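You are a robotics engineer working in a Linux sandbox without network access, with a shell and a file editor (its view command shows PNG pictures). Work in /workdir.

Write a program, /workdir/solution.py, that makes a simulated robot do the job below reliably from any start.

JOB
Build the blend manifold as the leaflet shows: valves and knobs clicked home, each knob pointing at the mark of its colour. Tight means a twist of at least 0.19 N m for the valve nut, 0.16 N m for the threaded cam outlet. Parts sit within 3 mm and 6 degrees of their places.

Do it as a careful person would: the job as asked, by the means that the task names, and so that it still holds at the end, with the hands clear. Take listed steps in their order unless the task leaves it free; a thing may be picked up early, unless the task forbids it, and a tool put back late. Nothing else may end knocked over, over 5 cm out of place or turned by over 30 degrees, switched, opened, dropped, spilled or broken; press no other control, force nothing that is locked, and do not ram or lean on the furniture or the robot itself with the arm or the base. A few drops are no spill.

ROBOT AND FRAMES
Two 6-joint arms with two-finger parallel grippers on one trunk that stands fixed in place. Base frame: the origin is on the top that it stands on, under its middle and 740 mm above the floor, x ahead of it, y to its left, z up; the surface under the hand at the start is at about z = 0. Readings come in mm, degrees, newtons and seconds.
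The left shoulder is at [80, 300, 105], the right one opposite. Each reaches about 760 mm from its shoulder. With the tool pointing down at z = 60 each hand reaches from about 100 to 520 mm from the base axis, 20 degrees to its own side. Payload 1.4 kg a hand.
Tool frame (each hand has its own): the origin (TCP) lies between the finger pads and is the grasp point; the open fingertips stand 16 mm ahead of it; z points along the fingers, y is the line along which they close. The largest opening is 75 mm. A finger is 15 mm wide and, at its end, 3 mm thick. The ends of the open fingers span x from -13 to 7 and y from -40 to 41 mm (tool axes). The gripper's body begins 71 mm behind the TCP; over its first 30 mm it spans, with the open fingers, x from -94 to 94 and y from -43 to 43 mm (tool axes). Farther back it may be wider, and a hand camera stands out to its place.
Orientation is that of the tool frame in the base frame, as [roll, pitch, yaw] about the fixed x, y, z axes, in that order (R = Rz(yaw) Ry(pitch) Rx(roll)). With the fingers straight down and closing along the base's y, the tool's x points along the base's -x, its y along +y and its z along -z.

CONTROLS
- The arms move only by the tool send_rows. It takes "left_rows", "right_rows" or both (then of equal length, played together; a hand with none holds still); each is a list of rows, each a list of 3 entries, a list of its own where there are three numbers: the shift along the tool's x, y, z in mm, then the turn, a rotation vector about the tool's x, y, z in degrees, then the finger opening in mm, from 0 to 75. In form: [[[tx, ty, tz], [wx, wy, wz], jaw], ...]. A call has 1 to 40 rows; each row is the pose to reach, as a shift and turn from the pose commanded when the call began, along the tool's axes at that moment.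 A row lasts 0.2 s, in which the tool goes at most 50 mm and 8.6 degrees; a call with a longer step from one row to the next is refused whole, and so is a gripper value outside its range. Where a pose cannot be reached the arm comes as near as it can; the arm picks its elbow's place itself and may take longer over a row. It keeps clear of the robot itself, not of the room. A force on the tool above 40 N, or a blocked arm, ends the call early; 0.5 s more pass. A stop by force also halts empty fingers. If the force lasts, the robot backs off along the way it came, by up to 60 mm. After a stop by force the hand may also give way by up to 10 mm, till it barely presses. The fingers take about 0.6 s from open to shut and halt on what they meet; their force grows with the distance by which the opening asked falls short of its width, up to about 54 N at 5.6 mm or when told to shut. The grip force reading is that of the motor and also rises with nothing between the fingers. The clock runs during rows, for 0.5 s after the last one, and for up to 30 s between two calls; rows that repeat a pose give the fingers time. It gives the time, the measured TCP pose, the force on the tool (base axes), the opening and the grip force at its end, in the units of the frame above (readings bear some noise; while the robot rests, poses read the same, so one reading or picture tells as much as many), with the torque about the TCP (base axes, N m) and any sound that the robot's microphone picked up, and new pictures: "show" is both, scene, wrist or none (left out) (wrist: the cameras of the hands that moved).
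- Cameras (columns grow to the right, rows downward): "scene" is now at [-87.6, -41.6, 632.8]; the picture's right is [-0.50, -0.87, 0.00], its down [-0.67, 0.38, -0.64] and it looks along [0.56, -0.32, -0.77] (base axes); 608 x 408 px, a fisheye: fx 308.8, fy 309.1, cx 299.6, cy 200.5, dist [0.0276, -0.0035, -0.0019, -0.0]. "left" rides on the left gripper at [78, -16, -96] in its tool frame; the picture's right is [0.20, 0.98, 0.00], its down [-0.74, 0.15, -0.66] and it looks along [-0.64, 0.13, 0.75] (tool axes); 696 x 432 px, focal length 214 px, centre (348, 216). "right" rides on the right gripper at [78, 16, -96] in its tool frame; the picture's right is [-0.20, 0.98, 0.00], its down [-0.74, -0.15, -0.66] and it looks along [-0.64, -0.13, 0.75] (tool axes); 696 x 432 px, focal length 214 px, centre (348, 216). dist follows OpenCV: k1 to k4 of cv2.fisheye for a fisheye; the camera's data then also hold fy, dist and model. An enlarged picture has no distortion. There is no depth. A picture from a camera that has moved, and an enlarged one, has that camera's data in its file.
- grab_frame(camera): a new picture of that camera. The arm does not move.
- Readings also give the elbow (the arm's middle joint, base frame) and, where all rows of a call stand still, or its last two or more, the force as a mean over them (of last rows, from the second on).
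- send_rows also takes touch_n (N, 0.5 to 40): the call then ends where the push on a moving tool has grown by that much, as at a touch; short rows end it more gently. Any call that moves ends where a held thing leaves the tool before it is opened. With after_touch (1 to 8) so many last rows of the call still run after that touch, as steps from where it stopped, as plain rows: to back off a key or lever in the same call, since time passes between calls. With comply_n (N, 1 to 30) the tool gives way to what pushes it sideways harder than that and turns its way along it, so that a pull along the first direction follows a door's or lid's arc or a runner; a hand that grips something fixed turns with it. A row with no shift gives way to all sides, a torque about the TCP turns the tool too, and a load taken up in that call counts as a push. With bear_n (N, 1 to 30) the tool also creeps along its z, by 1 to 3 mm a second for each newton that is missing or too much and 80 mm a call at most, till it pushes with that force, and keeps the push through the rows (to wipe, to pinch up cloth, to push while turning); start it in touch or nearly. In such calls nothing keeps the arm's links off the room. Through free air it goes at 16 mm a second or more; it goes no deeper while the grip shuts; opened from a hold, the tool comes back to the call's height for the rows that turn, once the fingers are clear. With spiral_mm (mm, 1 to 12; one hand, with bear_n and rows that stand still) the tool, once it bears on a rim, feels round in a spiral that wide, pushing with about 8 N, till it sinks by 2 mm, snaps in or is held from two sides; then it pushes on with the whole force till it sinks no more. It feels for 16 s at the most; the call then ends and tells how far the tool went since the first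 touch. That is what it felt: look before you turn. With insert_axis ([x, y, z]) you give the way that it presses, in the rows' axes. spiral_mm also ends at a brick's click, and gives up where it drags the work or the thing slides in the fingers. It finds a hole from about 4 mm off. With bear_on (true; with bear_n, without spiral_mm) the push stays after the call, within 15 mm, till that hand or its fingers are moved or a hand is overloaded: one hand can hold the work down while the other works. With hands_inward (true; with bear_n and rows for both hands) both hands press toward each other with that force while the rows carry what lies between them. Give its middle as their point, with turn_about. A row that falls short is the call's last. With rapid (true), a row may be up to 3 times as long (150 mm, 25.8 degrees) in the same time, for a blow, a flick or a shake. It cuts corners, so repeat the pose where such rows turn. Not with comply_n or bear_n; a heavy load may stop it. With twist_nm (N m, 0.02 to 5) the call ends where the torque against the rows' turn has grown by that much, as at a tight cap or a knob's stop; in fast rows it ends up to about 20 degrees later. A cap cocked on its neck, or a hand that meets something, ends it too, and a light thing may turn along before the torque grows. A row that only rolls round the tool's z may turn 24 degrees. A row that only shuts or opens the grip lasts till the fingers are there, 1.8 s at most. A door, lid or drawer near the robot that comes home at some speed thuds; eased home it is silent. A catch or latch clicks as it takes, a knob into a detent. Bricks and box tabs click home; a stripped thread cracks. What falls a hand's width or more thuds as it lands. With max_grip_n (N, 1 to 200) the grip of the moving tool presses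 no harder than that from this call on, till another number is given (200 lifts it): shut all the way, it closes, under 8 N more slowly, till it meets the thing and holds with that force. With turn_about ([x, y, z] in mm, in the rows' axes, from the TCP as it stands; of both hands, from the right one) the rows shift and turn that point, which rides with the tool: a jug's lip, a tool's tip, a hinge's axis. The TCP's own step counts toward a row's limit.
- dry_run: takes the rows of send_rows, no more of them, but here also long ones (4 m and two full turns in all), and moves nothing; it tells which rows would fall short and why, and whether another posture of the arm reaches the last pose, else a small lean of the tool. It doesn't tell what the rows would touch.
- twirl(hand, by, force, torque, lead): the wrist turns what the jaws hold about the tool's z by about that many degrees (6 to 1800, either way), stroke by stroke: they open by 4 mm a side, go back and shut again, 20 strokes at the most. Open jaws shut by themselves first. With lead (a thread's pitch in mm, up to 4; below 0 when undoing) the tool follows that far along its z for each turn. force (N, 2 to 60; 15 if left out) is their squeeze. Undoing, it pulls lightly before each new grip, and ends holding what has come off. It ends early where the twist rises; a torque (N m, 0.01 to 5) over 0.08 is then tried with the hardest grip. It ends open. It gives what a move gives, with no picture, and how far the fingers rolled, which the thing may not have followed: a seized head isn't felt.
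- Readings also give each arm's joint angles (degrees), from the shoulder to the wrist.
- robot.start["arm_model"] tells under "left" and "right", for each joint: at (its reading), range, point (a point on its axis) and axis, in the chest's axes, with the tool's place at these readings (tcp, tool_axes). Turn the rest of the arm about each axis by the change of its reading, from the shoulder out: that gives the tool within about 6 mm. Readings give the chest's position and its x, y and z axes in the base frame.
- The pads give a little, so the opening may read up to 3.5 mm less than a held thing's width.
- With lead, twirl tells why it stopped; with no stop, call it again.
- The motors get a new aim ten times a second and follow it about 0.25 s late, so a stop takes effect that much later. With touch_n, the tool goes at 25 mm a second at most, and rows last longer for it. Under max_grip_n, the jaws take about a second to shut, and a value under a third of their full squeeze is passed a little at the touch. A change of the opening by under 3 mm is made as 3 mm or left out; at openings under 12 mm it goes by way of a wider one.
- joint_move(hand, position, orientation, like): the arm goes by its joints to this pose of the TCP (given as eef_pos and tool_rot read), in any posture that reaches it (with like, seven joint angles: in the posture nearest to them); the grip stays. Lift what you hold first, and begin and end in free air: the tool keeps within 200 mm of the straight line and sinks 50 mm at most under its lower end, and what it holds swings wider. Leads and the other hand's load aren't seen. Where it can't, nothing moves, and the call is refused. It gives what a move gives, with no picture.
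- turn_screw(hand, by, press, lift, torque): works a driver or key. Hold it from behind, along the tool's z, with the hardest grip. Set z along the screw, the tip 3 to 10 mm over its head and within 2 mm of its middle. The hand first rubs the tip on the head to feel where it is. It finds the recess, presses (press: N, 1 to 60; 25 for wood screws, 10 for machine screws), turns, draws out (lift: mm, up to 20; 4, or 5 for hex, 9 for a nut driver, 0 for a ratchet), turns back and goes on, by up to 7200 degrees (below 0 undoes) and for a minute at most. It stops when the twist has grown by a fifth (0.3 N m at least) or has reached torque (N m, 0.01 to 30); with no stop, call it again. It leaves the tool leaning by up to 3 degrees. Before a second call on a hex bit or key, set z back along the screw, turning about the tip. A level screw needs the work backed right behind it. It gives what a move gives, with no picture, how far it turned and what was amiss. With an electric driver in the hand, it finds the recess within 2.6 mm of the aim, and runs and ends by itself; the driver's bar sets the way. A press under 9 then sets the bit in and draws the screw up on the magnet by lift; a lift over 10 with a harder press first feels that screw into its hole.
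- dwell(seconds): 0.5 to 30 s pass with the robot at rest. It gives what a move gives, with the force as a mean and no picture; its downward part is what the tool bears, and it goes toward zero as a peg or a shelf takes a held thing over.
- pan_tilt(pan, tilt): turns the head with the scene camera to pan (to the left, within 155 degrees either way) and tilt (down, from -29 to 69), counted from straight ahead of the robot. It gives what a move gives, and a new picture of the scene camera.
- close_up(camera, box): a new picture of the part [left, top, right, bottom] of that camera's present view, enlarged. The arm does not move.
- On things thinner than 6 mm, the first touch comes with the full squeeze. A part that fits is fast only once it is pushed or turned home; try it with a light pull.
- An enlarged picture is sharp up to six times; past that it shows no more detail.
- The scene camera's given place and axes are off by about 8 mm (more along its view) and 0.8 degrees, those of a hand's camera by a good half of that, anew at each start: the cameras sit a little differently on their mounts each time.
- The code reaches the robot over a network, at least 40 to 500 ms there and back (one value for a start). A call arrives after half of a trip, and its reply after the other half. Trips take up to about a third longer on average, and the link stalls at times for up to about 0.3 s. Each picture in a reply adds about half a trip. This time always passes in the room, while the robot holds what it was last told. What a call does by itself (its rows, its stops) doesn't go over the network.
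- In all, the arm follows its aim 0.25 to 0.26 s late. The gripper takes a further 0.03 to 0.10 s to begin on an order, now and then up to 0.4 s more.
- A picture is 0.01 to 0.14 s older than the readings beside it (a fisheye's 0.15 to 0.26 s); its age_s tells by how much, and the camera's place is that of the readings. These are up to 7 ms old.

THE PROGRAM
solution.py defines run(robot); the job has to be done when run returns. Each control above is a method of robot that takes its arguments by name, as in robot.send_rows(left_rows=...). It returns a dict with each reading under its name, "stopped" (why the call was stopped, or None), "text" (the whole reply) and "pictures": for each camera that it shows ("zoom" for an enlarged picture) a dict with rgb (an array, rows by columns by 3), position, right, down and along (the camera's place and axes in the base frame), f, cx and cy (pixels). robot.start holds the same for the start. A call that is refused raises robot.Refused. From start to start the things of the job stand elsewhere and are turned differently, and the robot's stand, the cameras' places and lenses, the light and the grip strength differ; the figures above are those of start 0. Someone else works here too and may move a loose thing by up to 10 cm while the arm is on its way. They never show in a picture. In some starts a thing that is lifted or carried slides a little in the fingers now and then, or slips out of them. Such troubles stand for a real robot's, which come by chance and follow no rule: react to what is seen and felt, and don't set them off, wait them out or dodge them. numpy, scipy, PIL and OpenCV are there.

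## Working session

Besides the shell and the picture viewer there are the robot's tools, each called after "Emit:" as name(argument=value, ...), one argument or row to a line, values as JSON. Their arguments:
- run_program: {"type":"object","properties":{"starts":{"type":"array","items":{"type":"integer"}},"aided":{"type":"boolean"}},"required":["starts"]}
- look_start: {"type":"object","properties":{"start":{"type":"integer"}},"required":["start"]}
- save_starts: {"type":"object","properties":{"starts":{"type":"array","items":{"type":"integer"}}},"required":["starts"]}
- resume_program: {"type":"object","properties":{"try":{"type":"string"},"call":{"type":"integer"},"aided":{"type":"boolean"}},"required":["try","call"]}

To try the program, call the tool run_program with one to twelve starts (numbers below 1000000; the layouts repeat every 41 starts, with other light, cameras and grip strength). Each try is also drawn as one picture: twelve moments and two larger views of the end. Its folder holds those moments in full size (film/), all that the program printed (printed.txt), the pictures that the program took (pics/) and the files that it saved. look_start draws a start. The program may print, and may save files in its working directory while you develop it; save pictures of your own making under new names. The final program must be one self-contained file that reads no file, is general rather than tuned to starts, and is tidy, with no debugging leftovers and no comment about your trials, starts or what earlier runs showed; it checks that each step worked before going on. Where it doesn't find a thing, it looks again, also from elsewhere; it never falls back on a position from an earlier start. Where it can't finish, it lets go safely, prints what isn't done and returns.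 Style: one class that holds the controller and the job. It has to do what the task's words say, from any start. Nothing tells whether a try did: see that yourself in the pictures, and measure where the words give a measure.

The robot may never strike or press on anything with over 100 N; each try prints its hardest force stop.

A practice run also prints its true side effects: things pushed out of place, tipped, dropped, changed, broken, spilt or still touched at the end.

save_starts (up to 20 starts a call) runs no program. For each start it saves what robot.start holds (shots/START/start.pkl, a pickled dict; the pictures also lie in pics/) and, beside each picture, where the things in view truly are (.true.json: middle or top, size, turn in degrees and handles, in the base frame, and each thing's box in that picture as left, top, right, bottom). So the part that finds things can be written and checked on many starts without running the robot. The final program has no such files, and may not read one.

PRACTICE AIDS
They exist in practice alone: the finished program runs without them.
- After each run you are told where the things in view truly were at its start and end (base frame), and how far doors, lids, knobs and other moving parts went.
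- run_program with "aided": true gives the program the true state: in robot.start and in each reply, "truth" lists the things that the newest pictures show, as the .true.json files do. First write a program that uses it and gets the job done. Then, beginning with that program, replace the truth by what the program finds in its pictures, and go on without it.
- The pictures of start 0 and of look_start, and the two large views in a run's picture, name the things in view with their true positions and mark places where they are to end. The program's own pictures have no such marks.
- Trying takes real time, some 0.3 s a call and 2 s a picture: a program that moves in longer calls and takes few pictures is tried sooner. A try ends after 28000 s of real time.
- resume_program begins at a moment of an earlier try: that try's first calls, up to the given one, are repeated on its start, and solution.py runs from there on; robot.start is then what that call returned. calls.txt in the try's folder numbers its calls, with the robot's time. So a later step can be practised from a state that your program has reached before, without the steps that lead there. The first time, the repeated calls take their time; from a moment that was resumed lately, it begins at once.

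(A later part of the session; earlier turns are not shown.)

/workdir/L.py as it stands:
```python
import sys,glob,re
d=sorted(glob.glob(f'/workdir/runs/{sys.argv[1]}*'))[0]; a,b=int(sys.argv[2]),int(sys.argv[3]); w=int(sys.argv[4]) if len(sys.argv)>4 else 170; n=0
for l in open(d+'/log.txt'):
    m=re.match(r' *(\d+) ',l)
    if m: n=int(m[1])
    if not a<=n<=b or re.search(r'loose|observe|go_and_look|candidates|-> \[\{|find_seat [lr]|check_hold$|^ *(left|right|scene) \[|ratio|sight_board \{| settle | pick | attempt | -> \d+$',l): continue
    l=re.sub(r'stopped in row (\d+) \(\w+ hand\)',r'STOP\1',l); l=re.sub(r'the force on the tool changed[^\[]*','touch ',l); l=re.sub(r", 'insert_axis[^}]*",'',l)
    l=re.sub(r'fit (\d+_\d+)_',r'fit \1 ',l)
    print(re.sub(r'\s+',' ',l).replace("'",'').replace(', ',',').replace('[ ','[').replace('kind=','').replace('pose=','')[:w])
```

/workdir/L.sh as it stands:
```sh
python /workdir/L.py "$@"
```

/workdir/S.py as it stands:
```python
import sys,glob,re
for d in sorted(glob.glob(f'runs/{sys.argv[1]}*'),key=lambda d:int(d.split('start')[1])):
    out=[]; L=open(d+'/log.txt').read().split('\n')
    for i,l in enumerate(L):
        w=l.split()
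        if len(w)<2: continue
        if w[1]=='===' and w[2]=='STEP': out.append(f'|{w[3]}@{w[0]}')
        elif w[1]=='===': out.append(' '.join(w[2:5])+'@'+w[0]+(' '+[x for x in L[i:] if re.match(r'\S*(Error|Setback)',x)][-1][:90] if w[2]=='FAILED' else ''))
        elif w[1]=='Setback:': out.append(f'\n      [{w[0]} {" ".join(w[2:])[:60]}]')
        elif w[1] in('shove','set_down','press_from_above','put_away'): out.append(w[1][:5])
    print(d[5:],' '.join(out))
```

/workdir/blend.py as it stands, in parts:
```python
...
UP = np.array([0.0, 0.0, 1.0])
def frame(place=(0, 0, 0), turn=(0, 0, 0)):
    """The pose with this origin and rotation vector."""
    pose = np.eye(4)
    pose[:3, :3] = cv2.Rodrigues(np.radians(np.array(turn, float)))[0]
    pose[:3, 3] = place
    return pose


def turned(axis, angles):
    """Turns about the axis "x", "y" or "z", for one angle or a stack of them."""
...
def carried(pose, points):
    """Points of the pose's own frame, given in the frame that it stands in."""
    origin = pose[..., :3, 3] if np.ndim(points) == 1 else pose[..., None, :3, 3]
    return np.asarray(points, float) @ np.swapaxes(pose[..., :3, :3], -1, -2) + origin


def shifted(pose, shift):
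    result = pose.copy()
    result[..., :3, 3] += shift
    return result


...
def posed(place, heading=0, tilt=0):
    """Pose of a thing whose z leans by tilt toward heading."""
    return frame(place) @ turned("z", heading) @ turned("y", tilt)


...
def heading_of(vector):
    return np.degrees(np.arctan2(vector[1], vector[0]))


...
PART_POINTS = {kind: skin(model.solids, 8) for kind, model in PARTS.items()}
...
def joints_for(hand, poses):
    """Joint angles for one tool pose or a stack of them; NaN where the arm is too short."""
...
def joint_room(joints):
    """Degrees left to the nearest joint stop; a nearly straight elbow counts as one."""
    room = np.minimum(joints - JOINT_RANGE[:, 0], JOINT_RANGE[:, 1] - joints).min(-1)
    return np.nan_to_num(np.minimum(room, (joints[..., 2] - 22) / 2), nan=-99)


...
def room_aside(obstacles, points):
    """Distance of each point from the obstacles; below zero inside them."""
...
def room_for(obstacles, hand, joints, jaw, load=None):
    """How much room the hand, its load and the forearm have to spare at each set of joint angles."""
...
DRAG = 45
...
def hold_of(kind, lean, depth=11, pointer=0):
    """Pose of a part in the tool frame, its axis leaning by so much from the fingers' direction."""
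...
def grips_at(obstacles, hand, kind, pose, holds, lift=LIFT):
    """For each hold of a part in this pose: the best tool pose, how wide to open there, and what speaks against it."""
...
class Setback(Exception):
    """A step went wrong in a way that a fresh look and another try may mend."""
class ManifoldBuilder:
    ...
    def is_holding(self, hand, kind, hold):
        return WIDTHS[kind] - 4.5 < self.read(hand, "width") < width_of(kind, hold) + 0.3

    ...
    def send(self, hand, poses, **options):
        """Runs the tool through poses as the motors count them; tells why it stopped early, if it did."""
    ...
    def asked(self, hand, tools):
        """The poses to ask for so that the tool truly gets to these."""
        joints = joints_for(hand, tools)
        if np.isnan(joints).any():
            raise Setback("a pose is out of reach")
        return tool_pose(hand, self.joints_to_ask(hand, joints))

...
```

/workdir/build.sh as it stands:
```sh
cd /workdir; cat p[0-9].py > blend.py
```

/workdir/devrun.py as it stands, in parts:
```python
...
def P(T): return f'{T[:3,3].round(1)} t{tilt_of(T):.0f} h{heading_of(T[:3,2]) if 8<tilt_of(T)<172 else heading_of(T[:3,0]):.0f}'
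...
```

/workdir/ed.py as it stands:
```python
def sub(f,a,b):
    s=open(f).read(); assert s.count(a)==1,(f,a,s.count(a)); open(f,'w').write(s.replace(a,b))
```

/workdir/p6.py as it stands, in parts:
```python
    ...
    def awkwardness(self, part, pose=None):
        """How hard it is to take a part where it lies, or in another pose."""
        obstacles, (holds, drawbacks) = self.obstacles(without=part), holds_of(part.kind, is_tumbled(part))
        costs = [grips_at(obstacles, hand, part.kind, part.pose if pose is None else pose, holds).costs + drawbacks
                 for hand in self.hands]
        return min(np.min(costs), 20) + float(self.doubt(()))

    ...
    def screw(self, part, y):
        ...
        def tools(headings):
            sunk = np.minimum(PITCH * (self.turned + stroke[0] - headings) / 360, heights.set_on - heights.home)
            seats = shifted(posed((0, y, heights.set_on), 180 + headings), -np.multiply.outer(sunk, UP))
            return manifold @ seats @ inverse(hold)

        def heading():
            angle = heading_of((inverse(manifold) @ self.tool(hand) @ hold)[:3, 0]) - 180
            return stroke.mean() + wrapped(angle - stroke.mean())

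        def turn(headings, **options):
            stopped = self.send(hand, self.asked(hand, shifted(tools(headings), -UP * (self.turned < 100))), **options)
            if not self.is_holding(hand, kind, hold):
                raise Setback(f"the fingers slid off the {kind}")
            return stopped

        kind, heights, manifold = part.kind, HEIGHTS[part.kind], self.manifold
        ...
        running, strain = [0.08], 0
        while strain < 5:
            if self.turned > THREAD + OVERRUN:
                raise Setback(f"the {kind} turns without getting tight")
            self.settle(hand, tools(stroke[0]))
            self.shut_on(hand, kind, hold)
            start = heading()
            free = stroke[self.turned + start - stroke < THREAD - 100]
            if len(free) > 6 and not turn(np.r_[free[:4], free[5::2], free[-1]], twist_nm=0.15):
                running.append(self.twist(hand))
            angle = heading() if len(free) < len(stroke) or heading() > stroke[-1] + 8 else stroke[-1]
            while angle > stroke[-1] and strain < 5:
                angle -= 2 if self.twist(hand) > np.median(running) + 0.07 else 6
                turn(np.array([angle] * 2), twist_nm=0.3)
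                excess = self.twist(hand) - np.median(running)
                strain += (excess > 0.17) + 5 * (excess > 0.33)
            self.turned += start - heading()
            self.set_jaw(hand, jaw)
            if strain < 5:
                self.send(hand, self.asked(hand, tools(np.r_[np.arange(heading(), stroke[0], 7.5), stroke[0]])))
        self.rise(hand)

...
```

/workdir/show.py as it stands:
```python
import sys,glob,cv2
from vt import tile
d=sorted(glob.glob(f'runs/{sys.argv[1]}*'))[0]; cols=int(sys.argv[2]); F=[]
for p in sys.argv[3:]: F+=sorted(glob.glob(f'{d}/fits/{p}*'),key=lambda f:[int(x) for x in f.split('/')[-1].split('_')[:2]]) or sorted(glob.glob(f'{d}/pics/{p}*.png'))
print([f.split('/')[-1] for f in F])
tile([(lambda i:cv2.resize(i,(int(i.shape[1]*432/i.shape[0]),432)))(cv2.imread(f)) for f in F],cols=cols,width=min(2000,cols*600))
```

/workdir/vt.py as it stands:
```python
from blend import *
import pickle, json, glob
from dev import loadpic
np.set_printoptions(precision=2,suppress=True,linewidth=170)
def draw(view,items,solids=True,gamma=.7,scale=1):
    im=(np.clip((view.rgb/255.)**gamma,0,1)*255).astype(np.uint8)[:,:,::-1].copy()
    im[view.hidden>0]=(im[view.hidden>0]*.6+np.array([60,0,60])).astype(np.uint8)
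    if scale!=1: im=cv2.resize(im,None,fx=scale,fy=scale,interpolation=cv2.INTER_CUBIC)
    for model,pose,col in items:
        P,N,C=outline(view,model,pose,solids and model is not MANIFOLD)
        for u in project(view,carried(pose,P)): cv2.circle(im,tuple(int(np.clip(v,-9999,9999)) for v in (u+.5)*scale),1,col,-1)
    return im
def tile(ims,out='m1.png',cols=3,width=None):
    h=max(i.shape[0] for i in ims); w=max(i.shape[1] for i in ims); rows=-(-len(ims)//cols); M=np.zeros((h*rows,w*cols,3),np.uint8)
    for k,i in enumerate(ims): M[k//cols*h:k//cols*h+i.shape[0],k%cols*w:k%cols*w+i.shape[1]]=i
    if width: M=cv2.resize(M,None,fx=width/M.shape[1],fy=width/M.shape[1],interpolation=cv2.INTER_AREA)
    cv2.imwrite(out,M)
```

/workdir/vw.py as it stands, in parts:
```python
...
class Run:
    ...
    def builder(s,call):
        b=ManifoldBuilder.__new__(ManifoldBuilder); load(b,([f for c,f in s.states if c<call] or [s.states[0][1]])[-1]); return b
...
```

Emit:
run_program(
  starts=[10,14,19,23,25,26,27,28,29,42,49,56],
)

```text
start 10: the program ran to its end; ended at 1689 s after 912 calls; force stops 0; side effects: none; picture: runs/050_start10/film.png
truly, at the start (base frame, mm): metering valve middle [331.0, 309.0, 14.0], turned -23.0 degrees; valve nut middle [154.0, -176.0, 9.0], turned -149.0 degrees; blue knob middle [401.0, -490.0, 10.0], turned 112.0 degrees; metering valve middle [371.0, 220.0, 14.0], turned -58.0 degrees; yellow knob middle [189.0, -274.0, 10.0], turned -124.0 degrees; metering valve middle [472.0, 165.0, 12.0], turned 138.0 degrees; valve nut middle [174.0, -513.0, 9.0], turned -72.0 degrees; green knob middle [380.0, -401.0, 10.0], turned -83.0 degrees; threaded cam outlet middle [378.0, -37.0, 14.0], turned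 32.0 degrees; leaflet middle [579.0, -185.0, 133.0], turned -80.0 degrees; manifold parts board middle [230.0, 169.0, 9.0], turned -63.0 degrees
truly, at the end (base frame, mm): metering valve middle [300.0, 8.0, 70.0], turned -174.0 degrees; valve nut middle [300.0, -67.0, 60.0], turned -67.0 degrees; blue knob middle [296.0, 8.0, 90.0], turned -89.0 degrees; metering valve middle [300.0, -67.0, 70.0], turned 167.0 degrees; valve nut middle [300.0, -142.0, 60.0], turned -53.0 degrees; yellow knob middle [296.0, -67.0, 90.0], turned -91.0 degrees; valve nut middle [300.0, 8.0, 60.0], turned 87.0 degrees; green knob middle [295.0, -142.0, 90.0], turned -90.0 degrees; threaded cam outlet middle [378.0, -37.0, 14.0], turned 32.0 degrees; leaflet middle [579.0, -185.0, 133.0], turned -80.0 degrees; manifold parts board middle [230.0, 169.0, 9.0], turned -63.0 degrees

start 14: the program ran to its end; ended at 2190 s after 1119 calls; force stops 0; side effects: none; picture: runs/050_start14/film.png
truly, at the start (base frame, mm): check ball middle [452.0, -99.0, 8.0], turned -172.0 degrees; check ball middle [336.0, 217.0, 8.0], turned 74.0 degrees; check ball middle [424.0, -57.0, 8.0], turned -62.0 degrees; metering valve middle [234.0, 250.0, 12.0], turned -81.0 degrees; valve nut middle [170.0, -241.0, 9.0], turned -150.0 degrees; blue knob middle [428.0, -567.0, 10.0], turned -42.0 degrees; metering valve middle [364.0, 149.0, 11.0], turned 88.0 degrees; valve nut middle [251.0, -468.0, 9.0], turned 17.0 degrees; yellow knob middle [411.0, -332.0, 10.0], turned -112.0 degrees; metering valve middle [450.0, 83.0, 12.0], turned -94.0 degrees; valve nut middle [212.0, -364.0, 9.0], turned 56.0 degrees; green knob middle [410.0, -464.0, 10.0], turned -37.0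 degrees; threaded cam outlet middle [373.0, -56.0, 14.0], turned -4.0 degrees; leaflet middle [607.0, -278.0, 133.0], turned -92.0 degrees; manifold parts board middle [238.0, 86.0, 9.0], turned -93.0 degrees
truly, at the end (base frame, mm): metering valve middle [300.0, -242.0, 70.0], turned 99.0 degrees; valve nut middle [300.0, -242.0, 60.0], turned -12.0 degrees; blue knob middle [295.0, -92.0, 90.0], turned -90.0 degrees; metering valve middle [300.0, -167.0, 70.0], turned -19.0 degrees; valve nut middle [300.0, -92.0, 60.0], turned -175.0 degrees; yellow knob middle [295.0, -167.0, 90.0], turned -90.0 degrees; valve nut middle [300.0, -167.0, 60.0], turned 35.0 degrees; green knob middle [296.0, -242.0, 90.0], turned -91.0 degrees; threaded cam outlet middle [300.0, -315.0, 59.0], turned 158.0 degrees

start 19: the program ran to its end; ended at 1939 s after 977 calls; force stops 0; side effects: none; picture: runs/050_start19/film.png
truly, at the start (base frame, mm): check ball middle [465.0, 67.0, 8.0], turned -104.0 degrees; check ball middle [199.0, 307.0, 8.0], turned 113.0 degrees; metering valve middle [371.0, 315.0, 14.0], turned -19.0 degrees; valve nut middle [441.0, -138.0, 9.0], turned -163.0 degrees; blue knob middle [294.0, -380.0, 10.0], turned 49.0 degrees; metering valve middle [447.0, 194.0, 14.0], turned -77.0 degrees; valve nut middle [404.0, -241.0, 9.0], turned 77.0 degrees; yellow knob middle [231.0, -314.0, 10.0], turned -89.0 degrees; metering valve middle [368.0, 120.0, 12.0], turned -123.0 degrees; valve nut middle [152.0, -480.0, 9.0], turned -169.0 degrees; green knob middle [438.0, -337.0, 10.0], turned 38.0 degrees; threaded cam outlet middle [434.0, 125.0, 14.0], turned -149.0 degrees; manifold parts board middle [280.0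, 195.0, 9.0], turned -90.0 degrees; leaflet middle [604.0, -83.0, 133.0], turned -92.0 degrees
truly, at the end (base frame, mm): valve nut middle [300.0, -142.0, 60.0], turned -80.0 degrees; blue knob middle [295.0, 8.0, 90.0], turned -90.0 degrees; valve nut middle [300.0, 8.0, 60.0], turned 175.0 degrees; yellow knob middle [295.0, -67.0, 90.0], turned -90.0 degrees; metering valve middle [300.0, -142.0, 70.0], turned 137.0 degrees; valve nut middle [300.0, -67.0, 60.0], turned 47.0 degrees; green knob middle [295.0, -142.0, 90.0], turned -90.0 degrees; threaded cam outlet middle [300.0, -215.0, 59.0], turned 75.0 degrees

start 23: the program ran to its end; ended at 1767 s after 1011 calls; force stops 1, the hardest at 43 N; side effects: none; picture: runs/050_start23/film.png
truly, at the start (base frame, mm): check ball middle [506.0, 178.0, 8.0], turned -128.0 degrees; check ball middle [435.0, 115.0, 8.0], turned -78.0 degrees; metering valve middle [409.0, 188.0, 12.0], turned 91.0 degrees; valve nut middle [527.0, -513.0, 9.0], turned -68.0 degrees; blue knob middle [275.0, -417.0, 10.0], turned 53.0 degrees; metering valve middle [188.0, 189.0, 14.0], turned 142.0 degrees; valve nut middle [184.0, -309.0, 9.0], turned 27.0 degrees; yellow knob middle [489.0, -406.0, 10.0], turned 18.0 degrees; metering valve middle [174.0, 46.0, 12.0], turned 87.0 degrees; valve nut middle [231.0, -210.0, 9.0], turned -122.0 degrees; threaded cam outlet middle [222.0, -115.0, 14.0], turned -105.0 degrees; manifold parts board middle [260.0, 161.0, 9.0], turned -123.0 degrees; leaflet middle [633.0, -188.0, 133.0], turned -88.0 degrees
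truly, at the end (base frame, mm): metering valve middle [350.0, -192.0, 70.0], turned -172.0 degrees; valve nut middle [350.0, -192.0, 60.0], turned -16.0 degrees; blue knob middle [345.0, -42.0, 90.0], turned -90.0 degrees; metering valve middle [350.0, -117.0, 70.0], turned -176.0 degrees; valve nut middle [350.0, -117.0, 60.0], turned -116.0 degrees; yellow knob middle [345.0, -117.0, 90.0], turned -90.0 degrees; metering valve middle [350.0, -42.0, 70.0], turned 136.0 degrees; valve nut middle [350.0, -42.0, 60.0], turned -57.0 degrees; green knob middle [346.0, -192.0, 90.0], turned -89.0 degrees; threaded cam outlet middle [350.0, -265.0, 59.0], turned 151.0 degrees

start 25: the program ran to its end; ended at 1739 s after 865 calls; force stops 0; side effects: none; picture: runs/050_start25/film.png
truly, at the start (base frame, mm): check ball middle [387.0, 198.0, 8.0], turned -129.0 degrees; metering valve middle [329.0, 172.0, 12.0], turned 160.0 degrees; valve nut middle [121.0, -104.0, 9.0], turned 155.0 degrees; blue knob middle [392.0, -621.0, 10.0], turned 31.0 degrees; metering valve middle [363.0, 103.0, 20.0], turned -6.0 degrees; valve nut middle [437.0, -318.0, 9.0], turned 124.0 degrees; yellow knob middle [430.0, -439.0, 10.0], turned 29.0 degrees; metering valve middle [407.0, 45.0, 23.0], turned -12.0 degrees; green knob middle [180.0, -547.0, 10.0], turned 111.0 degrees; threaded cam outlet middle [212.0, 191.0, 14.0], turned 24.0 degrees; manifold parts board middle [390.0, 83.0, 9.0], turned -80.0 degrees; leaflet middle [611.0, -173.0, 133.0], turned -89.0 degrees
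truly, at the end (base frame, mm): metering valve middle [300.0, -92.0, 70.0], turned 96.0 degrees; valve nut middle [300.0, -92.0, 60.0], turned 42.0 degrees; blue knob middle [296.0, -92.0, 90.0], turned -89.0 degrees; metering valve middle [300.0, -242.0, 70.0], turned 131.0 degrees; valve nut middle [300.0, -167.0, 60.0], turned -142.0 degrees; yellow knob middle [295.0, -167.0, 90.0], turned -90.0 degrees; metering valve middle [300.0, -167.0, 70.0], turned 138.0 degrees; valve nut middle [300.0, -242.0, 60.0], turned -122.0 degrees; green knob middle [295.0, -242.0, 90.0], turned -90.0 degrees; threaded cam outlet middle [300.0, -315.0, 59.0], turned 136.0 degrees

start 26: the program ran to its end; ended at 1658 s after 865 calls; force stops 0; side effects: none; picture: runs/050_start26/film.png
truly, at the start (base frame, mm): check ball middle [463.0, 83.0, 8.0], turned -106.0 degrees; check ball middle [514.0, -260.0, 8.0], turned -5.0 degrees; metering valve middle [408.0, 163.0, 14.0], turned -8.0 degrees; valve nut middle [156.0, -551.0, 9.0], turned -113.0 degrees; blue knob middle [294.0, -577.0, 10.0], turned -64.0 degrees; metering valve middle [105.0, -40.0, 12.0], turned 52.0 degrees; valve nut middle [229.0, -316.0, 9.0], turned 47.0 degrees; yellow knob middle [454.0, -471.0, 10.0], turned -132.0 degrees; metering valve middle [186.0, -115.0, 23.0], turned -106.0 degrees; valve nut middle [387.0, -712.0, 9.0], turned -29.0 degrees; green knob middle [340.0, -477.0, 10.0], turned -168.0 degrees; threaded cam outlet middle [450.0, 15.0, 14.0], turned 116.0 degrees; leaflet middle [656.0, -250.0, 133.0], turned -91.0 degrees; manifold parts board middle [208.0, -53.0, 9.0], turned -103.0 degrees
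truly, at the end (base frame, mm): metering valve middle [350.0, -142.0, 70.0], turned 136.0 degrees; valve nut middle [350.0, -142.0, 60.0], turned 96.0 degrees; blue knob middle [345.0, -142.0, 90.0], turned -90.0 degrees; metering valve middle [350.0, -292.0, 70.0], turned 109.0 degrees; valve nut middle [350.0, -217.0, 60.0], turned 85.0 degrees; yellow knob middle [345.0, -217.0, 90.0], turned -90.0 degrees; metering valve middle [350.0, -217.0, 70.0], turned -62.0 degrees; valve nut middle [350.0, -292.0, 60.0], turned 66.0 degrees; green knob middle [346.0, -292.0, 90.0], turned -91.0 degrees; threaded cam outlet middle [350.0, -365.0, 59.0], turned 144.0 degrees

start 27: the program ran to its end; ended at 1761 s after 967 calls; force stops 0; side effects: none; picture: runs/050_start27/film.png
truly, at the start (base frame, mm): check ball middle [430.0, 66.0, 8.0], turned -82.0 degrees; check ball middle [488.0, 0.0, 8.0], turned 19.0 degrees; check ball middle [480.0, 88.0, 8.0], turned -68.0 degrees; metering valve middle [278.0, 177.0, 14.0], turned 23.0 degrees; valve nut middle [210.0, -216.0, 9.0], turned 115.0 degrees; blue knob middle [463.0, -585.0, 10.0], turned 84.0 degrees; metering valve middle [417.0, 115.0, 14.0], turned -115.0 degrees; valve nut middle [309.0, -595.0, 9.0], turned 55.0 degrees; yellow knob middle [491.0, -442.0, 10.0], turned 80.0 degrees; metering valve middle [314.0, -37.0, 12.0], turned -46.0 degrees; valve nut middle [165.0, -326.0, 9.0], turned 48.0 degrees; green knob middle [418.0, -494.0, 10.0], turned -177.0 degrees; threaded cam outlet middle [422.0, -83.0, 14.0], turned 10.0 degrees; leaflet middle [654.0, -297.0, 133.0], turned -93.0 degrees; manifold parts board middle [250.0, 53.0, 9.0], turned -87.0 degrees
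truly, at the end (base frame, mm): metering valve middle [350.0, -292.0, 70.0], turned 3.0 degrees; valve nut middle [350.0, -217.0, 60.0], turned -121.0 degrees; blue knob middle [345.0, -142.0, 90.0], turned -90.0 degrees; metering valve middle [350.0, -142.0, 70.0], turned -65.0 degrees; valve nut middle [350.0, -142.0, 60.0], turned -133.0 degrees; yellow knob middle [345.0, -217.0, 90.0], turned -90.0 degrees; metering valve middle [350.0, -217.0, 70.0], turned 12.0 degrees; valve nut middle [350.0, -292.0, 60.0], turned -5.0 degrees; green knob middle [345.0, -292.0, 90.0], turned -90.0 degrees; threaded cam outlet middle [350.0, -365.0, 59.0], turned 136.0 degrees

start 28: the program ran to its end; ended at 1387 s after 783 calls; force stops 0; side effects: none; picture: runs/050_start28/film.png
truly, at the start (base frame, mm): check ball middle [212.0, 12.0, 8.0], turned 69.0 degrees; check ball middle [436.0, 13.0, 8.0], turned -106.0 degrees; metering valve middle [363.0, 161.0, 14.0], turned -124.0 degrees; valve nut middle [173.0, -188.0, 9.0], turned 22.0 degrees; blue knob middle [342.0, -683.0, 10.0], turned -77.0 degrees; metering valve middle [263.0, 131.0, 32.0], turned 98.0 degrees; yellow knob middle [459.0, -430.0, 10.0], turned -86.0 degrees; metering valve middle [469.0, 74.0, 14.0], turned -91.0 degrees; valve nut middle [210.0, -632.0, 9.0], turned 130.0 degrees; green knob middle [384.0, -471.0, 10.0], turned -166.0 degrees; threaded cam outlet middle [454.0, -34.0, 14.0], turned 87.0 degrees; leaflet middle [604.0, -248.0, 133.0], turned -88.0 degrees; manifold parts board middle [235.0, 127.0, 9.0], turned -82.0 degrees
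truly, at the end (base frame, mm): metering valve middle [300.0, -167.0, 70.0], turned 173.0 degrees; valve nut middle [300.0, -242.0, 60.0], turned -61.0 degrees; blue knob middle [295.0, -92.0, 90.0], turned -90.0 degrees; metering valve middle [300.0, -92.0, 70.0], turned -156.0 degrees; valve nut middle [300.0, -92.0, 60.0], turned -71.0 degrees; yellow knob middle [296.0, -167.0, 90.0], turned -91.0 degrees; metering valve middle [300.0, -242.0, 70.0], turned 137.0 degrees; valve nut middle [300.0, -167.0, 60.0], turned -44.0 degrees; green knob middle [295.0, -242.0, 90.0], turned -90.0 degrees; threaded cam outlet middle [300.0, -315.0, 59.0], turned 135.0 degrees

start 29: the program ran to its end; ended at 1991 s after 986 calls; force stops 1, the hardest at 42 N; side effects: none; picture: runs/050_start29/film.png
truly, at the start (base frame, mm): check ball middle [310.0, 222.0, 8.0], turned 43.0 degrees; metering valve middle [351.0, 102.0, 11.0], turned 120.0 degrees; valve nut middle [444.0, -325.0, 9.0], turned 71.0 degrees; blue knob middle [327.0, -552.0, 10.0], turned -67.0 degrees; metering valve middle [387.0, 122.0, 14.0], turned 61.0 degrees; valve nut middle [184.0, -313.0, 9.0], turned -94.0 degrees; metering valve middle [411.0, -25.0, 12.0], turned -105.0 degrees; valve nut middle [112.0, -506.0, 9.0], turned 37.0 degrees; green knob middle [442.0, -568.0, 10.0], turned -94.0 degrees; threaded cam outlet middle [425.0, 169.0, 14.0], turned 101.0 degrees; leaflet middle [606.0, -143.0, 133.0], turned -88.0 degrees; manifold parts board middle [234.0, 87.0, 9.0], turned -104.0 degrees
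truly, at the end (base frame, mm): metering valve middle [300.0, -242.0, 70.0], turned 165.0 degrees; valve nut middle [300.0, -92.0, 60.0], turned -147.0 degrees; blue knob middle [295.0, -92.0, 90.0], turned -90.0 degrees; metering valve middle [300.0, -167.0, 70.0], turned 153.0 degrees; valve nut middle [300.0, -242.0, 60.0], turned -119.0 degrees; yellow knob middle [295.0, -167.0, 90.0], turned -90.0 degrees; valve nut middle [300.0, -167.0, 60.0], turned -136.0 degrees; green knob middle [295.0, -242.0, 90.0], turned -90.0 degrees; threaded cam outlet middle [300.0, -315.0, 59.0], turned 140.0 degrees

start 42: the program ran to its end; ended at 1984 s after 1092 calls; force stops 0; side effects: none; picture: runs/050_start42/film.png
truly, at the start (base frame, mm): check ball middle [469.0, 109.0, 8.0], turned -34.0 degrees; check ball middle [479.0, -218.0, 8.0], turned 141.0 degrees; metering valve middle [418.0, 141.0, 14.0], turned 65.0 degrees; valve nut middle [454.0, -550.0, 9.0], turned 38.0 degrees; blue knob middle [474.0, -649.0, 10.0], turned -72.0 degrees; metering valve middle [425.0, 79.0, 14.0], turned -13.0 degrees; yellow knob middle [367.0, -589.0, 10.0], turned 26.0 degrees; metering valve middle [479.0, -55.0, 12.0], turned -88.0 degrees; valve nut middle [160.0, -724.0, 9.0], turned -14.0 degrees; green knob middle [192.0, -601.0, 10.0], turned 106.0 degrees; threaded cam outlet middle [237.0, 131.0, 14.0], turned -32.0 degrees; manifold parts board middle [330.0, 45.0, 9.0], turned -90.0 degrees
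truly, at the end (base frame, mm): metering valve middle [350.0, -142.0, 70.0], turned 157.0 degrees; valve nut middle [350.0, -217.0, 60.0], turned 117.0 degrees; blue knob middle [346.0, -142.0, 90.0], turned -91.0 degrees; metering valve middle [350.0, -217.0, 70.0], turned 121.0 degrees; valve nut middle [350.0, -292.0, 60.0], turned 114.0 degrees; yellow knob middle [345.0, -217.0, 90.0], turned -90.0 degrees; metering valve middle [350.0, -292.0, 70.0], turned -151.0 degrees; valve nut middle [350.0, -142.0, 60.0], turned -156.0 degrees; green knob middle [345.0, -292.0, 90.0], turned -90.0 degrees; threaded cam outlet middle [350.0, -365.0, 59.0], turned 136.0 degrees

start 49: the program ran to its end; ended at 1734 s after 911 calls; force stops 0; side effects: none; picture: runs/050_start49/film.png
truly, at the start (base frame, mm): check ball middle [252.0, 47.0, 8.0], turned 166.0 degrees; check ball middle [301.0, 178.0, 8.0], turned -2.0 degrees; metering valve middle [358.0, 197.0, 11.0], turned -124.0 degrees; valve nut middle [217.0, -285.0, 9.0], turned -106.0 degrees; blue knob middle [502.0, -615.0, 10.0], turned -165.0 degrees; metering valve middle [258.0, -9.0, 16.0], turned -131.0 degrees; valve nut middle [452.0, -420.0, 9.0], turned 94.0 degrees; yellow knob middle [515.0, -524.0, 10.0], turned -64.0 degrees; metering valve middle [348.0, -65.0, 12.0], turned -17.0 degrees; valve nut middle [235.0, -656.0, 9.0], turned 14.0 degrees; green knob middle [273.0, -565.0, 10.0], turned -167.0 degrees; threaded cam outlet middle [393.0, 211.0, 14.0], turned -50.0 degrees; leaflet middle [660.0, -277.0, 133.0], turned -92.0 degrees; manifold parts board middle [330.0, 45.0, 9.0], turned -90.0 degrees
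truly, at the end (base frame, mm): metering valve middle [350.0, -292.0, 70.0], turned -21.0 degrees; valve nut middle [350.0, -217.0, 60.0], turned -12.0 degrees; blue knob middle [345.0, -142.0, 90.0], turned -90.0 degrees; metering valve middle [350.0, -142.0, 70.0], turned -100.0 degrees; valve nut middle [350.0, -292.0, 60.0], turned -108.0 degrees; yellow knob middle [346.0, -217.0, 90.0], turned -91.0 degrees; metering valve middle [350.0, -217.0, 70.0], turned 146.0 degrees; valve nut middle [350.0, -142.0, 60.0], turned -144.0 degrees; green knob middle [346.0, -292.0, 90.0], turned -90.0 degrees; threaded cam outlet middle [350.0, -365.0, 59.0], turned 136.0 degrees

start 56: the program ran to its end; ended at 1903 s after 965 calls; force stops 0; side effects: none; picture: runs/050_start56/film.png
truly, at the start (base frame, mm): check ball middle [158.0, -41.0, 8.0], turned -141.0 degrees; check ball middle [157.0, 204.0, 8.0], turned 36.0 degrees; metering valve middle [238.0, 145.0, 11.0], turned -38.0 degrees; valve nut middle [323.0, -329.0, 9.0], turned 167.0 degrees; metering valve middle [274.0, 163.0, 14.0], turned 47.0 degrees; valve nut middle [689.0, -383.0, 9.0], turned -140.0 degrees; yellow knob middle [613.0, -216.0, 10.0], turned 26.0 degrees; metering valve middle [373.0, 131.0, 12.0], turned -17.0 degrees; valve nut middle [393.0, -421.0, 9.0], turned -38.0 degrees; green knob middle [690.0, -294.0, 10.0], turned 74.0 degrees; threaded cam outlet middle [384.0, 202.0, 14.0], turned 32.0 degrees; manifold parts board middle [211.0, 33.0, 9.0], turned -44.0 degrees; leaflet middle [647.0, 10.0, 133.0], turned -38.0 degrees
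truly, at the end (base frame, mm): metering valve middle [401.0, -118.0, 70.0], turned -146.0 degrees; valve nut middle [348.0, -65.0, 60.0], turned -51.0 degrees; blue knob middle [345.0, -68.0, 90.0], turned -45.0 degrees; metering valve middle [348.0, -65.0, 70.0], turned -108.0 degrees; valve nut middle [454.0, -171.0, 60.0], turned -75.0 degrees; yellow knob middle [398.0, -121.0, 90.0], turned -45.0 degrees; metering valve middle [454.0, -171.0, 70.0], turned -120.0 degrees; valve nut middle [401.0, -118.0, 60.0], turned 130.0 degrees; green knob middle [451.0, -174.0, 90.0], turned -45.0 degrees; threaded cam outlet middle [506.0, -223.0, 59.0], turned 174.0 degrees
```

```bash
cd /workdir; python S.py 050 | sed 's/|[0-9]*@[0-9]* //g; s/set_d //g' | cut -c1-200; grep -l VALUEERROR runs/050*/log.txt; grep -h "above 40\|force on the tool [^c]" runs/050*/log.txt | cut -c1-220
```

```text
050_start10 
      [763 there is no way to take the outlet to its seat.] 
      [788 there is no way to take the outlet to its seat.] 
      [796 there is no way to take the outlet to its seat.] 
      [821 there is no way to take the outlet to its seat.] 
      [851 there is no way to take the outlet to its seat.] 
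      [877 there is no way to take the outlet to its seat.] 
      [885 there is no way to take the outlet to its seat.] 
      [910 there is no way to take the outlet to its seat.] FAILED Traceback (most@912 blend.Setback: a step has failed again and again
050_start14 
      [181 the valve slipped in the fingers.] 
      [215 there is no clear way.] put_a 
      [382 the valve is no longer where it was.] 
      [547 the valve does not go onto its seat.] put_a DONE real 2068@1117
050_start19 
      [372 the nut is no longer where it was.] 
      [696 there is no room to hold the blue that way.] put_a 
      [924 send_rows was refused: row 1 steps farther than a row can; n] 
      [939 send_rows was refused: row 1 steps farther than a row can; n] 
      [954 send_rows was refused: row 1 steps farther than a row can; n] DONE real 1806@975
050_start23 
      [792 the fingers met something on the way to the green.] DONE real 1725@1009
050_start25 DONE real 1619@863
050_start26 
      [228 the valve slipped in the fingers.] DONE real 1569@863
050_start27 
      [349 the valve is no longer where it was.] DONE real 1677@965
050_start28 DONE real 1315@781
050_start29 
      [200 the valve is no longer where it was.] 
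      [278 the valve is no longer where it was.] 
      [306 the valve is no longer where it was.] 
      [314 there is no clear way.] 
      [340 there is no clear way.] DONE real 1798@984
050_start42 
      [307 the valve slipped in the fingers.] 
      [430 the valve is no longer where it was.] 
      [440 the valve is no longer where it was.] 
      [467 the valve is no longer where it was.] 
      [503 the valve slipped in the fingers.] 
      [927 the green slipped in the fingers.] DONE real 1884@1090
050_start49 DONE real 1706@909
050_start56 
      [362 the nut is no longer where it was.] DONE real 1803@963
 836            . r 22 {'touch_n': 30} [ 345.1 -187.9  101.1] t34 r-110 F [-5.4, 1.1, 5.3] Tz -0.08 w 30.7 stopped in row 13 (right hand): the force on the tool passed its limit ['heard: snap']
 453            . r 29 {'touch_n': 30} [ 292.  -244.    87.7] t24 r-92 F [-0.8, 0.8, 4.8] Tz 0.04 w 16.6 stopped in row 13 (right hand): the force on the tool passed its limit ['heard: snap']
```

```bash
cd /workdir && sh L.sh 050_start19 916 941 190 | cut -c1-230; grep -m1 "refused" runs/050_start19/log.txt | cut -c1-400
```

```text
 916 . r 2 {twist_nm: 0.3} [310.2 -214.4 75.3] t0 r-39 F [-0.1,-0.1,0.1] Tz 0.19 w 22.9 
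 917 . r 2 {twist_nm: 0.3} [309.8 -214.2 74.7] t0 r-37 F [0.1,-0.1,1.2] Tz 0.23 w 22.9 
 918 . r 2 {twist_nm: 0.3} [309.9 -214.5 74.9] t0 r-35 F [-2.9,-0.2,0.1] Tz 0.25 w 22.9 
 919 . r 2 {twist_nm: 0.3} [310.2 -214.8 75.2] t0 r-34 F [-2.4,0.8,0.0] Tz 0.3 w 22.9 
 920 . r 2 {twist_nm: 0.3} [310.3 -214.3 75.2] t0 r-32 F [-1.7,-2.7,-0.3] Tz 0.3 w 22.9 
 921 . r 2 {twist_nm: 0.3} [310.1 -214.9 75.1] t0 r-32 F [0.4,0.8,0.7] Tz 0.01 w 22.9 STOP2: the torque grew by the amount asked; th 
 922 . r 2 {twist_nm: 0.3} [309.5 -214.3 75. ] t0 r-30 F [1.2,1.2,1.5] Tz -0.11 w 22.9 STOP2: the torque grew by the amount asked; th 
 923 . r 2 {twist_nm: 0.3} [308.9 -214.8 75. ] t0 r-26 F [2.2,1.9,2.7] Tz -0.19 w 22.9 STOP2: the torque grew by the amount asked; th 
 924 SETBACK send_rows was refused: row 1 steps farther than a row can; nothing moved 
 924 Setback: send_rows was refused: row 1 steps farther than a row can; nothing moved. 
 924 recover 
 925 . r 3 [309.3 -215.3 75. ] t0 r-27 F [2.9,1.5,0.5] Tz -0.01 w 32.9 
 926 . r 4 [310.9 -215.4 109.9] t0 r-28 F [0.4,0.4,-1.8] Tz -0.01 w 32.9 
 926 examine outlet -110.20 
 927 . r 8 [319.5 -318.8 101.5] t17 r-25 F [-0.1,-0.4,0.5] Tz 0.02 w 32.9 
 928 fit 0928_240 man find_seat s0.80 n 133 [307.9 -103.4 0.1] t1 h1 d [-0.4 -0.3 0.1] [0.4 0.3 0.1] 
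 929 fit 0929_241 other examine s0.75 n 107 [0. -110. 58.9] t1 h177 d [0. 0.2 -0.1] [0.4 0.4 -2.9] 
 929 fit 0929_242 other examine s0.69 n 99 [0.1 -110.2 58.9] t1 h178 d [0.1 0. -5.1] [0.8 0.6 -1.5] 
 929 fit 0929_243 other examine s0.36 n 50 [-0.1 -110.1 68.4] t5 h177 d [-0.1 0.1 -1.6] [-4.1 3. -2.9] 
 929 -> {outlet [309.4 -213.1 58.9] t1 h178} 
 929 screw {outlet [309.4 -213.1 58.9] t1 h178} -110.20 
 929 plan_stroke {outlet [309.4 -213.1 58.9] t1 h178} -110.20 
 929 -> [right [0. -0. 18.5] t180 h0 <(51,)>] 
 930 . r 13 [310.8 -212.8 111.1] t0 r-64 F [1.3,-0.2,1.8] Tz -0.02 w 40.0 
 931 fit 0931_244 man find_seat s0.82 n 32 [309.3 -103.9 -1.8] t0 h1 d [0.9 -0.8 -1.8] [-0. 0. -0.] 
 932 . r 3 [310.5 -213.1 92.2] t0 r-64 F [-0.2,0.1,0.6] Tz -0.01 w 40.0 
 933 . r 10 {touch_n: 7} [311.5 -213.2 76.4] t0 r-64 F [-0.6,-0.4,0.3] Tz 0.02 w 40.0 
 934 . r 2 [311.5 -213.2 76.4] t0 r-64 F [1.0,0.5,0.7] Tz 0.01 w 40.0 
 935 . r 2 [310.1 -213.9 74.8] t0 r-64 F [2.6,1.8,-0.4] Tz -0.03 w 40.0 
 936 . r 3 {max_grip_n: 200} [310.7 -214.2 74.7] t0 r-64 F [-1.1,0.1,-0.2] Tz 0.06 w 22.3 
 937 . r 2 {twist_nm: 0.3} [310.3 -214.4 74.6] t1 r-61 F [-0.8,-0.8,-0.7] Tz 0.07 w 22.7 STOP2: the torque grew by the amount asked; th 
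 938 . r 2 {twist_nm: 0.3} [310.2 -215.1 74.7] t0 r-57 F [-0.5,1.2,2.0] Tz -0.09 w 22.7 STOP2: the torque grew by the amount asked; th 
 939 SETBACK send_rows was refused: row 1 steps farther than a row can; nothing moved 
 939 Setback: send_rows was refused: row 1 steps farther than a row can; nothing moved. 
 939 recover 
 940 . r 3 [310.4 -215.1 74.7] t0 r-58 F [0.6,0.8,0.4] Tz -0.03 w 32.8 
 941 . r 4 [311. -215.3 107.6] t0 r-58 F [0.4,-0.3,-0.5] Tz -0.02 w 32.8 
 941 examine outlet -110.20 
 924      SETBACK send_rows was refused: row 1 steps farther than a row can; nothing moved
```

```bash
cd /workdir && sh L.sh 050_start10 755 765 170 | cut -c1-200; python show.py 050_start10 3 0763 | tail -1
```

```text
 755 . r 13 {touch_n: 18} [296.8 -145.5 101.6] t10 r32 F [-2.4,-1.4,1.8] Tz 0.0 w 31.0 STOP8: touch [heard: snap] 
 755 -> True 
 755 -> True 
 755 let_go right 50.00 
 756 . r 3 [296.3 -146.5 100.3] t9 r32 F [-1.1,0.5,0.3] Tz -0.01 w 49.9 
 757 . r 4 [295.8 -145.7 133.7] t9 r32 F [-2.8,-0.8,-1.7] Tz 0.05 w 49.9 
 757 examine green -37.50 
 758 . r 5 [289.4 -176.6 170. ] t20 r54 F [1.3,1.6,1.2] Tz 0.02 w 49.9 
 759 fit 0759_225 man find_seat s0.96 n 131 [298.2 -108.7 -0.4] t0 h-0 d [0.7 -1.5 -0.4] [-0.2 0.1 -0.1] 
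 760 fit 0760_226 green examine s0.95 n 121 [0.1 -37.6 89.9] t0 h180 d [0.1 -0.1 -0.1] [0.1 -0.1 -0.2] 
 760 fit 0760_227 green examine s0.95 n 121 [0.1 -37.6 90. ] t0 h180 d [0.1 -0.1 -6. ] [0.1 -0.1 -0.2] 
 760 -> {green [297.4 -144.9 89.9] t0 h179} 
 760 === STEP 12 (outlet,-110.2) t 1458.5 real 1426 
 760 bring outlet -110.20 None 
 760 plan {outlet [376.4 -40.7 14. ] t95 h-58} -110.20 
 760 plan {outlet [376.4 -40.7 14. ] t95 h-58} -110.20 True 
 760 inspect {outlet [376.4 -40.7 14. ] t95 h-58} right 
 761 . r 14 [399.7 -133.3 131. ] t25 r109 F [-4.2,0.1,-0.8] Tz 0.01 w 49.9 
 763 fit 0763_228 outlet match_part s0.75 n 68 [376.3 -40.5 13.6] t98 h-59 d [1.2 -0.3 -0.4] [-1.1 2.5 2.8] 
 763 fit 0763_229 outlet match_part s0.64 n 36 [380.6 -51.1 25. ] t0 h-1 d [0.2 -1.7 -0. ] [-0.1 -0.1 -1.2] 
 763 fit 0763_230 outlet match_part s0.67 n 45 [383.7 -50.2 24.8] t180 h177 d [0.9 0.1 -0.2] [0.2 -0.1 2.7] 
 763 -> {outlet [376.3 -40.5 13.6] t98 h-59} 
 763 plan {outlet [376.3 -40.5 13.6] t98 h-59} -110.20 
 763 plan {outlet [376.3 -40.5 13.6] t98 h-59} -110.20 True 
 763 drag {outlet [376.3 -40.5 13.6] t98 h-59} 
 763 SETBACK there is no way to take the outlet to its seat 
 763 Setback: there is no way to take the outlet to its seat. 
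 763 recover 
 764 . r 3 [400.1 -133.2 131.3] t25 r109 F [-2.2,-0.6,-0.3] Tz -0.01 w 49.9 
 765 . r 4 [405.3 -133.5 157.3] t24 r109 F [-3.7,0.8,-0.8] Tz -0.03 w 49.9 
 765 examine outlet -110.20 
['0763_228_outlet.jpg', '0763_229_outlet.jpg', '0763_230_outlet.jpg']
```

```bash
cd /workdir && python - <<'E'
from ed import sub
sub('p6.py','''        def turn(headings, **options):
            stopped = self.send(hand, self.asked(hand, shifted(tools(headings), -UP * (self.turned < 100))), **options)
            if not self.is_holding(hand, kind, hold):
                raise Setback(f"the fingers slid off the {kind}")
            return stopped
''','''        def turn(headings, limit):
            """Turns through these headings; tells whether the twist reached its limit."""
            poses = shifted(tools(headings), -UP * (self.turned < 100))
            stopped = self.send(hand, self.asked(hand, poses), twist_nm=limit)
            if not self.is_holding(hand, kind, hold):
                raise Setback(f"the fingers slid off the {kind}")
            if stopped and "torque" not in stopped:
                raise Setback("a stroke was stopped: " + stopped)
            return bool(stopped)
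''')
sub('p6.py','free[5::2], free[-1]], twist_nm=0.15):','free[5::2], free[-1]], 0.15):')
sub('p6.py','''                turn(np.array([angle] * 2), twist_nm=0.3)
''','''                if turn(np.array([angle] * 2), 0.3):
                    angle, strain = heading(), strain + 3
''')
E
grep -h "twist_nm" runs/04[0-3]*/log.txt runs/050*/log.txt | grep -o "stopped in row.*" | sed 's/row [0-9]* (.* hand)//' | sort | uniq -c; sh build.sh; cat > t64.py <<'E'
from vw import *
R=Run('050_start10'); b=R.builder(763); b.setbacks=0; b.kind='outlet'
part=[p for p in b.loose if p.kind=='outlet'][0]; part.pose=posed((376.3,-40.5,13.6),-59,98); print([ (p.kind,P(p.pose)) for p in b.loose],P(b.manifold),P(b.leaflet)); self=b
obstacles, points = self.obstacles(without=part), carried(part.pose, PART_POINTS[part.kind])
top = points[points[:, 2] > points[:, 2].max() - 2].mean(0); print(top)
starts = [grips_at(obstacles, hand, "ball", frame(top), hold_of("ball", 0, 16)[None]) for hand in self.hands]
print([(s.costs,P(s.tools[0])) for s in starts])
for way in turned("z", np.arange(0, 360, 20))[:, :3, 0]:
    shifts = np.linspace(0, DRAG, 10)[:, None] * way
    room, moved = room_aside(obstacles, points[:, None] + shifts + 2 * UP), shifted(part.pose, shifts[-1])
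    overlap = (room < 0).mean(0); r=[]
    for hand, start in zip(self.hands, starts):
        joints = joints_for(hand, np.array([shifted(start.tools[0], shift) for shift in shifts])); r.append((joint_room(joints).min().round(1),room_for(obstacles, hand, joints, 8).min().round(1)))
    print(round(heading_of(way)),(overlap*100).round(),self.awkwardness(part,moved).round(1) if 0 else '',np.array(r).ravel())
E
python t64.py
```

```text
      2 stopped in : the torque grew by the amount asked; t 
     48 stopped in : the torque grew by the amount asked; th 
[('nut', '[367.6 -17.8  20.9] t91 h-3'), ('outlet', '[376.3 -40.5  13.6] t98 h-59')] [ 297.4 -107.3    0. ] t0 h-0 [ 479.8 -203.7   -0. ] t0 h9
[372.4 -36.9  29.5]
[(array([inf]), '[360.5 -36.9  40.2] t132 h0'), (array([inf]), '[360.5 -36.9  40.2] t132 h0')]
0 [45. 35. 30. 18.  4.  0.  0.  0.  0.  0.]  [-13.6 -98.7 -18.3 -98.7]
20 [45. 40. 35. 20. 10.  1.  0.  0.  0.  0.]  [-14.6 -98.7 -16.2 -98.7]
40 [45. 43. 41. 33. 21. 11.  2.  0.  0.  0.]  [-14.7 -98.7 -13.7 -98.7]
60 [45. 47. 45. 43. 38. 31. 23. 16.  7.  1.]  [-13.8 -98.7 -10.7 -98.7]
80 [45. 52. 57. 55. 54. 52. 48. 44. 37. 30.]  [-11.9 -93.4 -10.4 -93.4]
100 [45. 55. 63. 65. 73. 80. 77. 79. 71. 64.]  [ -9.  -88.2 -10.4 -88.2]
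120 [45. 57. 65. 67. 71. 79. 83. 89. 93. 93.]  [ -6.6 -88.2 -10.4 -88.2]
140 [45. 55. 62. 62. 69. 80. 81. 87. 88. 89.]  [ -6.6 -88.2 -10.4 -88.2]
160 [45. 51. 55. 57. 67. 67. 73. 74. 82. 94.]  [ -6.6 -88.2 -10.4 -88.2]
180 [45. 50. 55. 59. 66. 72. 69. 76. 85. 95.]  [ -6.6 -88.2 -10.4 -88.2]
-160 [45. 47. 50. 54. 65. 71. 74. 83. 87. 97.]  [ -6.6 -88.2 -10.4 -88.2]
-140 [45. 44. 44. 49. 54. 63. 66. 71. 77. 82.]  [ -6.6 -88.2 -10.4 -88.2]
-120 [45. 43. 35. 34. 37. 46. 51. 63. 67. 71.]  [ -6.6 -88.2 -10.4 -88.2]
-100 [45. 34. 31. 27. 27. 36. 41. 50. 54. 47.]  [ -6.6 -88.4 -14.  -88.4]
-80 [45. 32. 23. 18. 20. 23. 28. 31. 27. 21.]  [ -6.6 -93.4 -17.2 -93.4]
-60 [45. 30. 19. 14. 10. 11. 11.  6.  2.  1.]  [ -7.2 -98.7 -19.2 -98.7]
-40 [45. 30. 21. 10.  6.  1.  0.  0.  0.  0.]  [ -9.7 -98.7 -19.9 -98.7]
-20 [45. 33. 22. 13.  3.  0.  0.  0.  0.  0.]  [-12.  -98.7 -19.6 -98.7]
```

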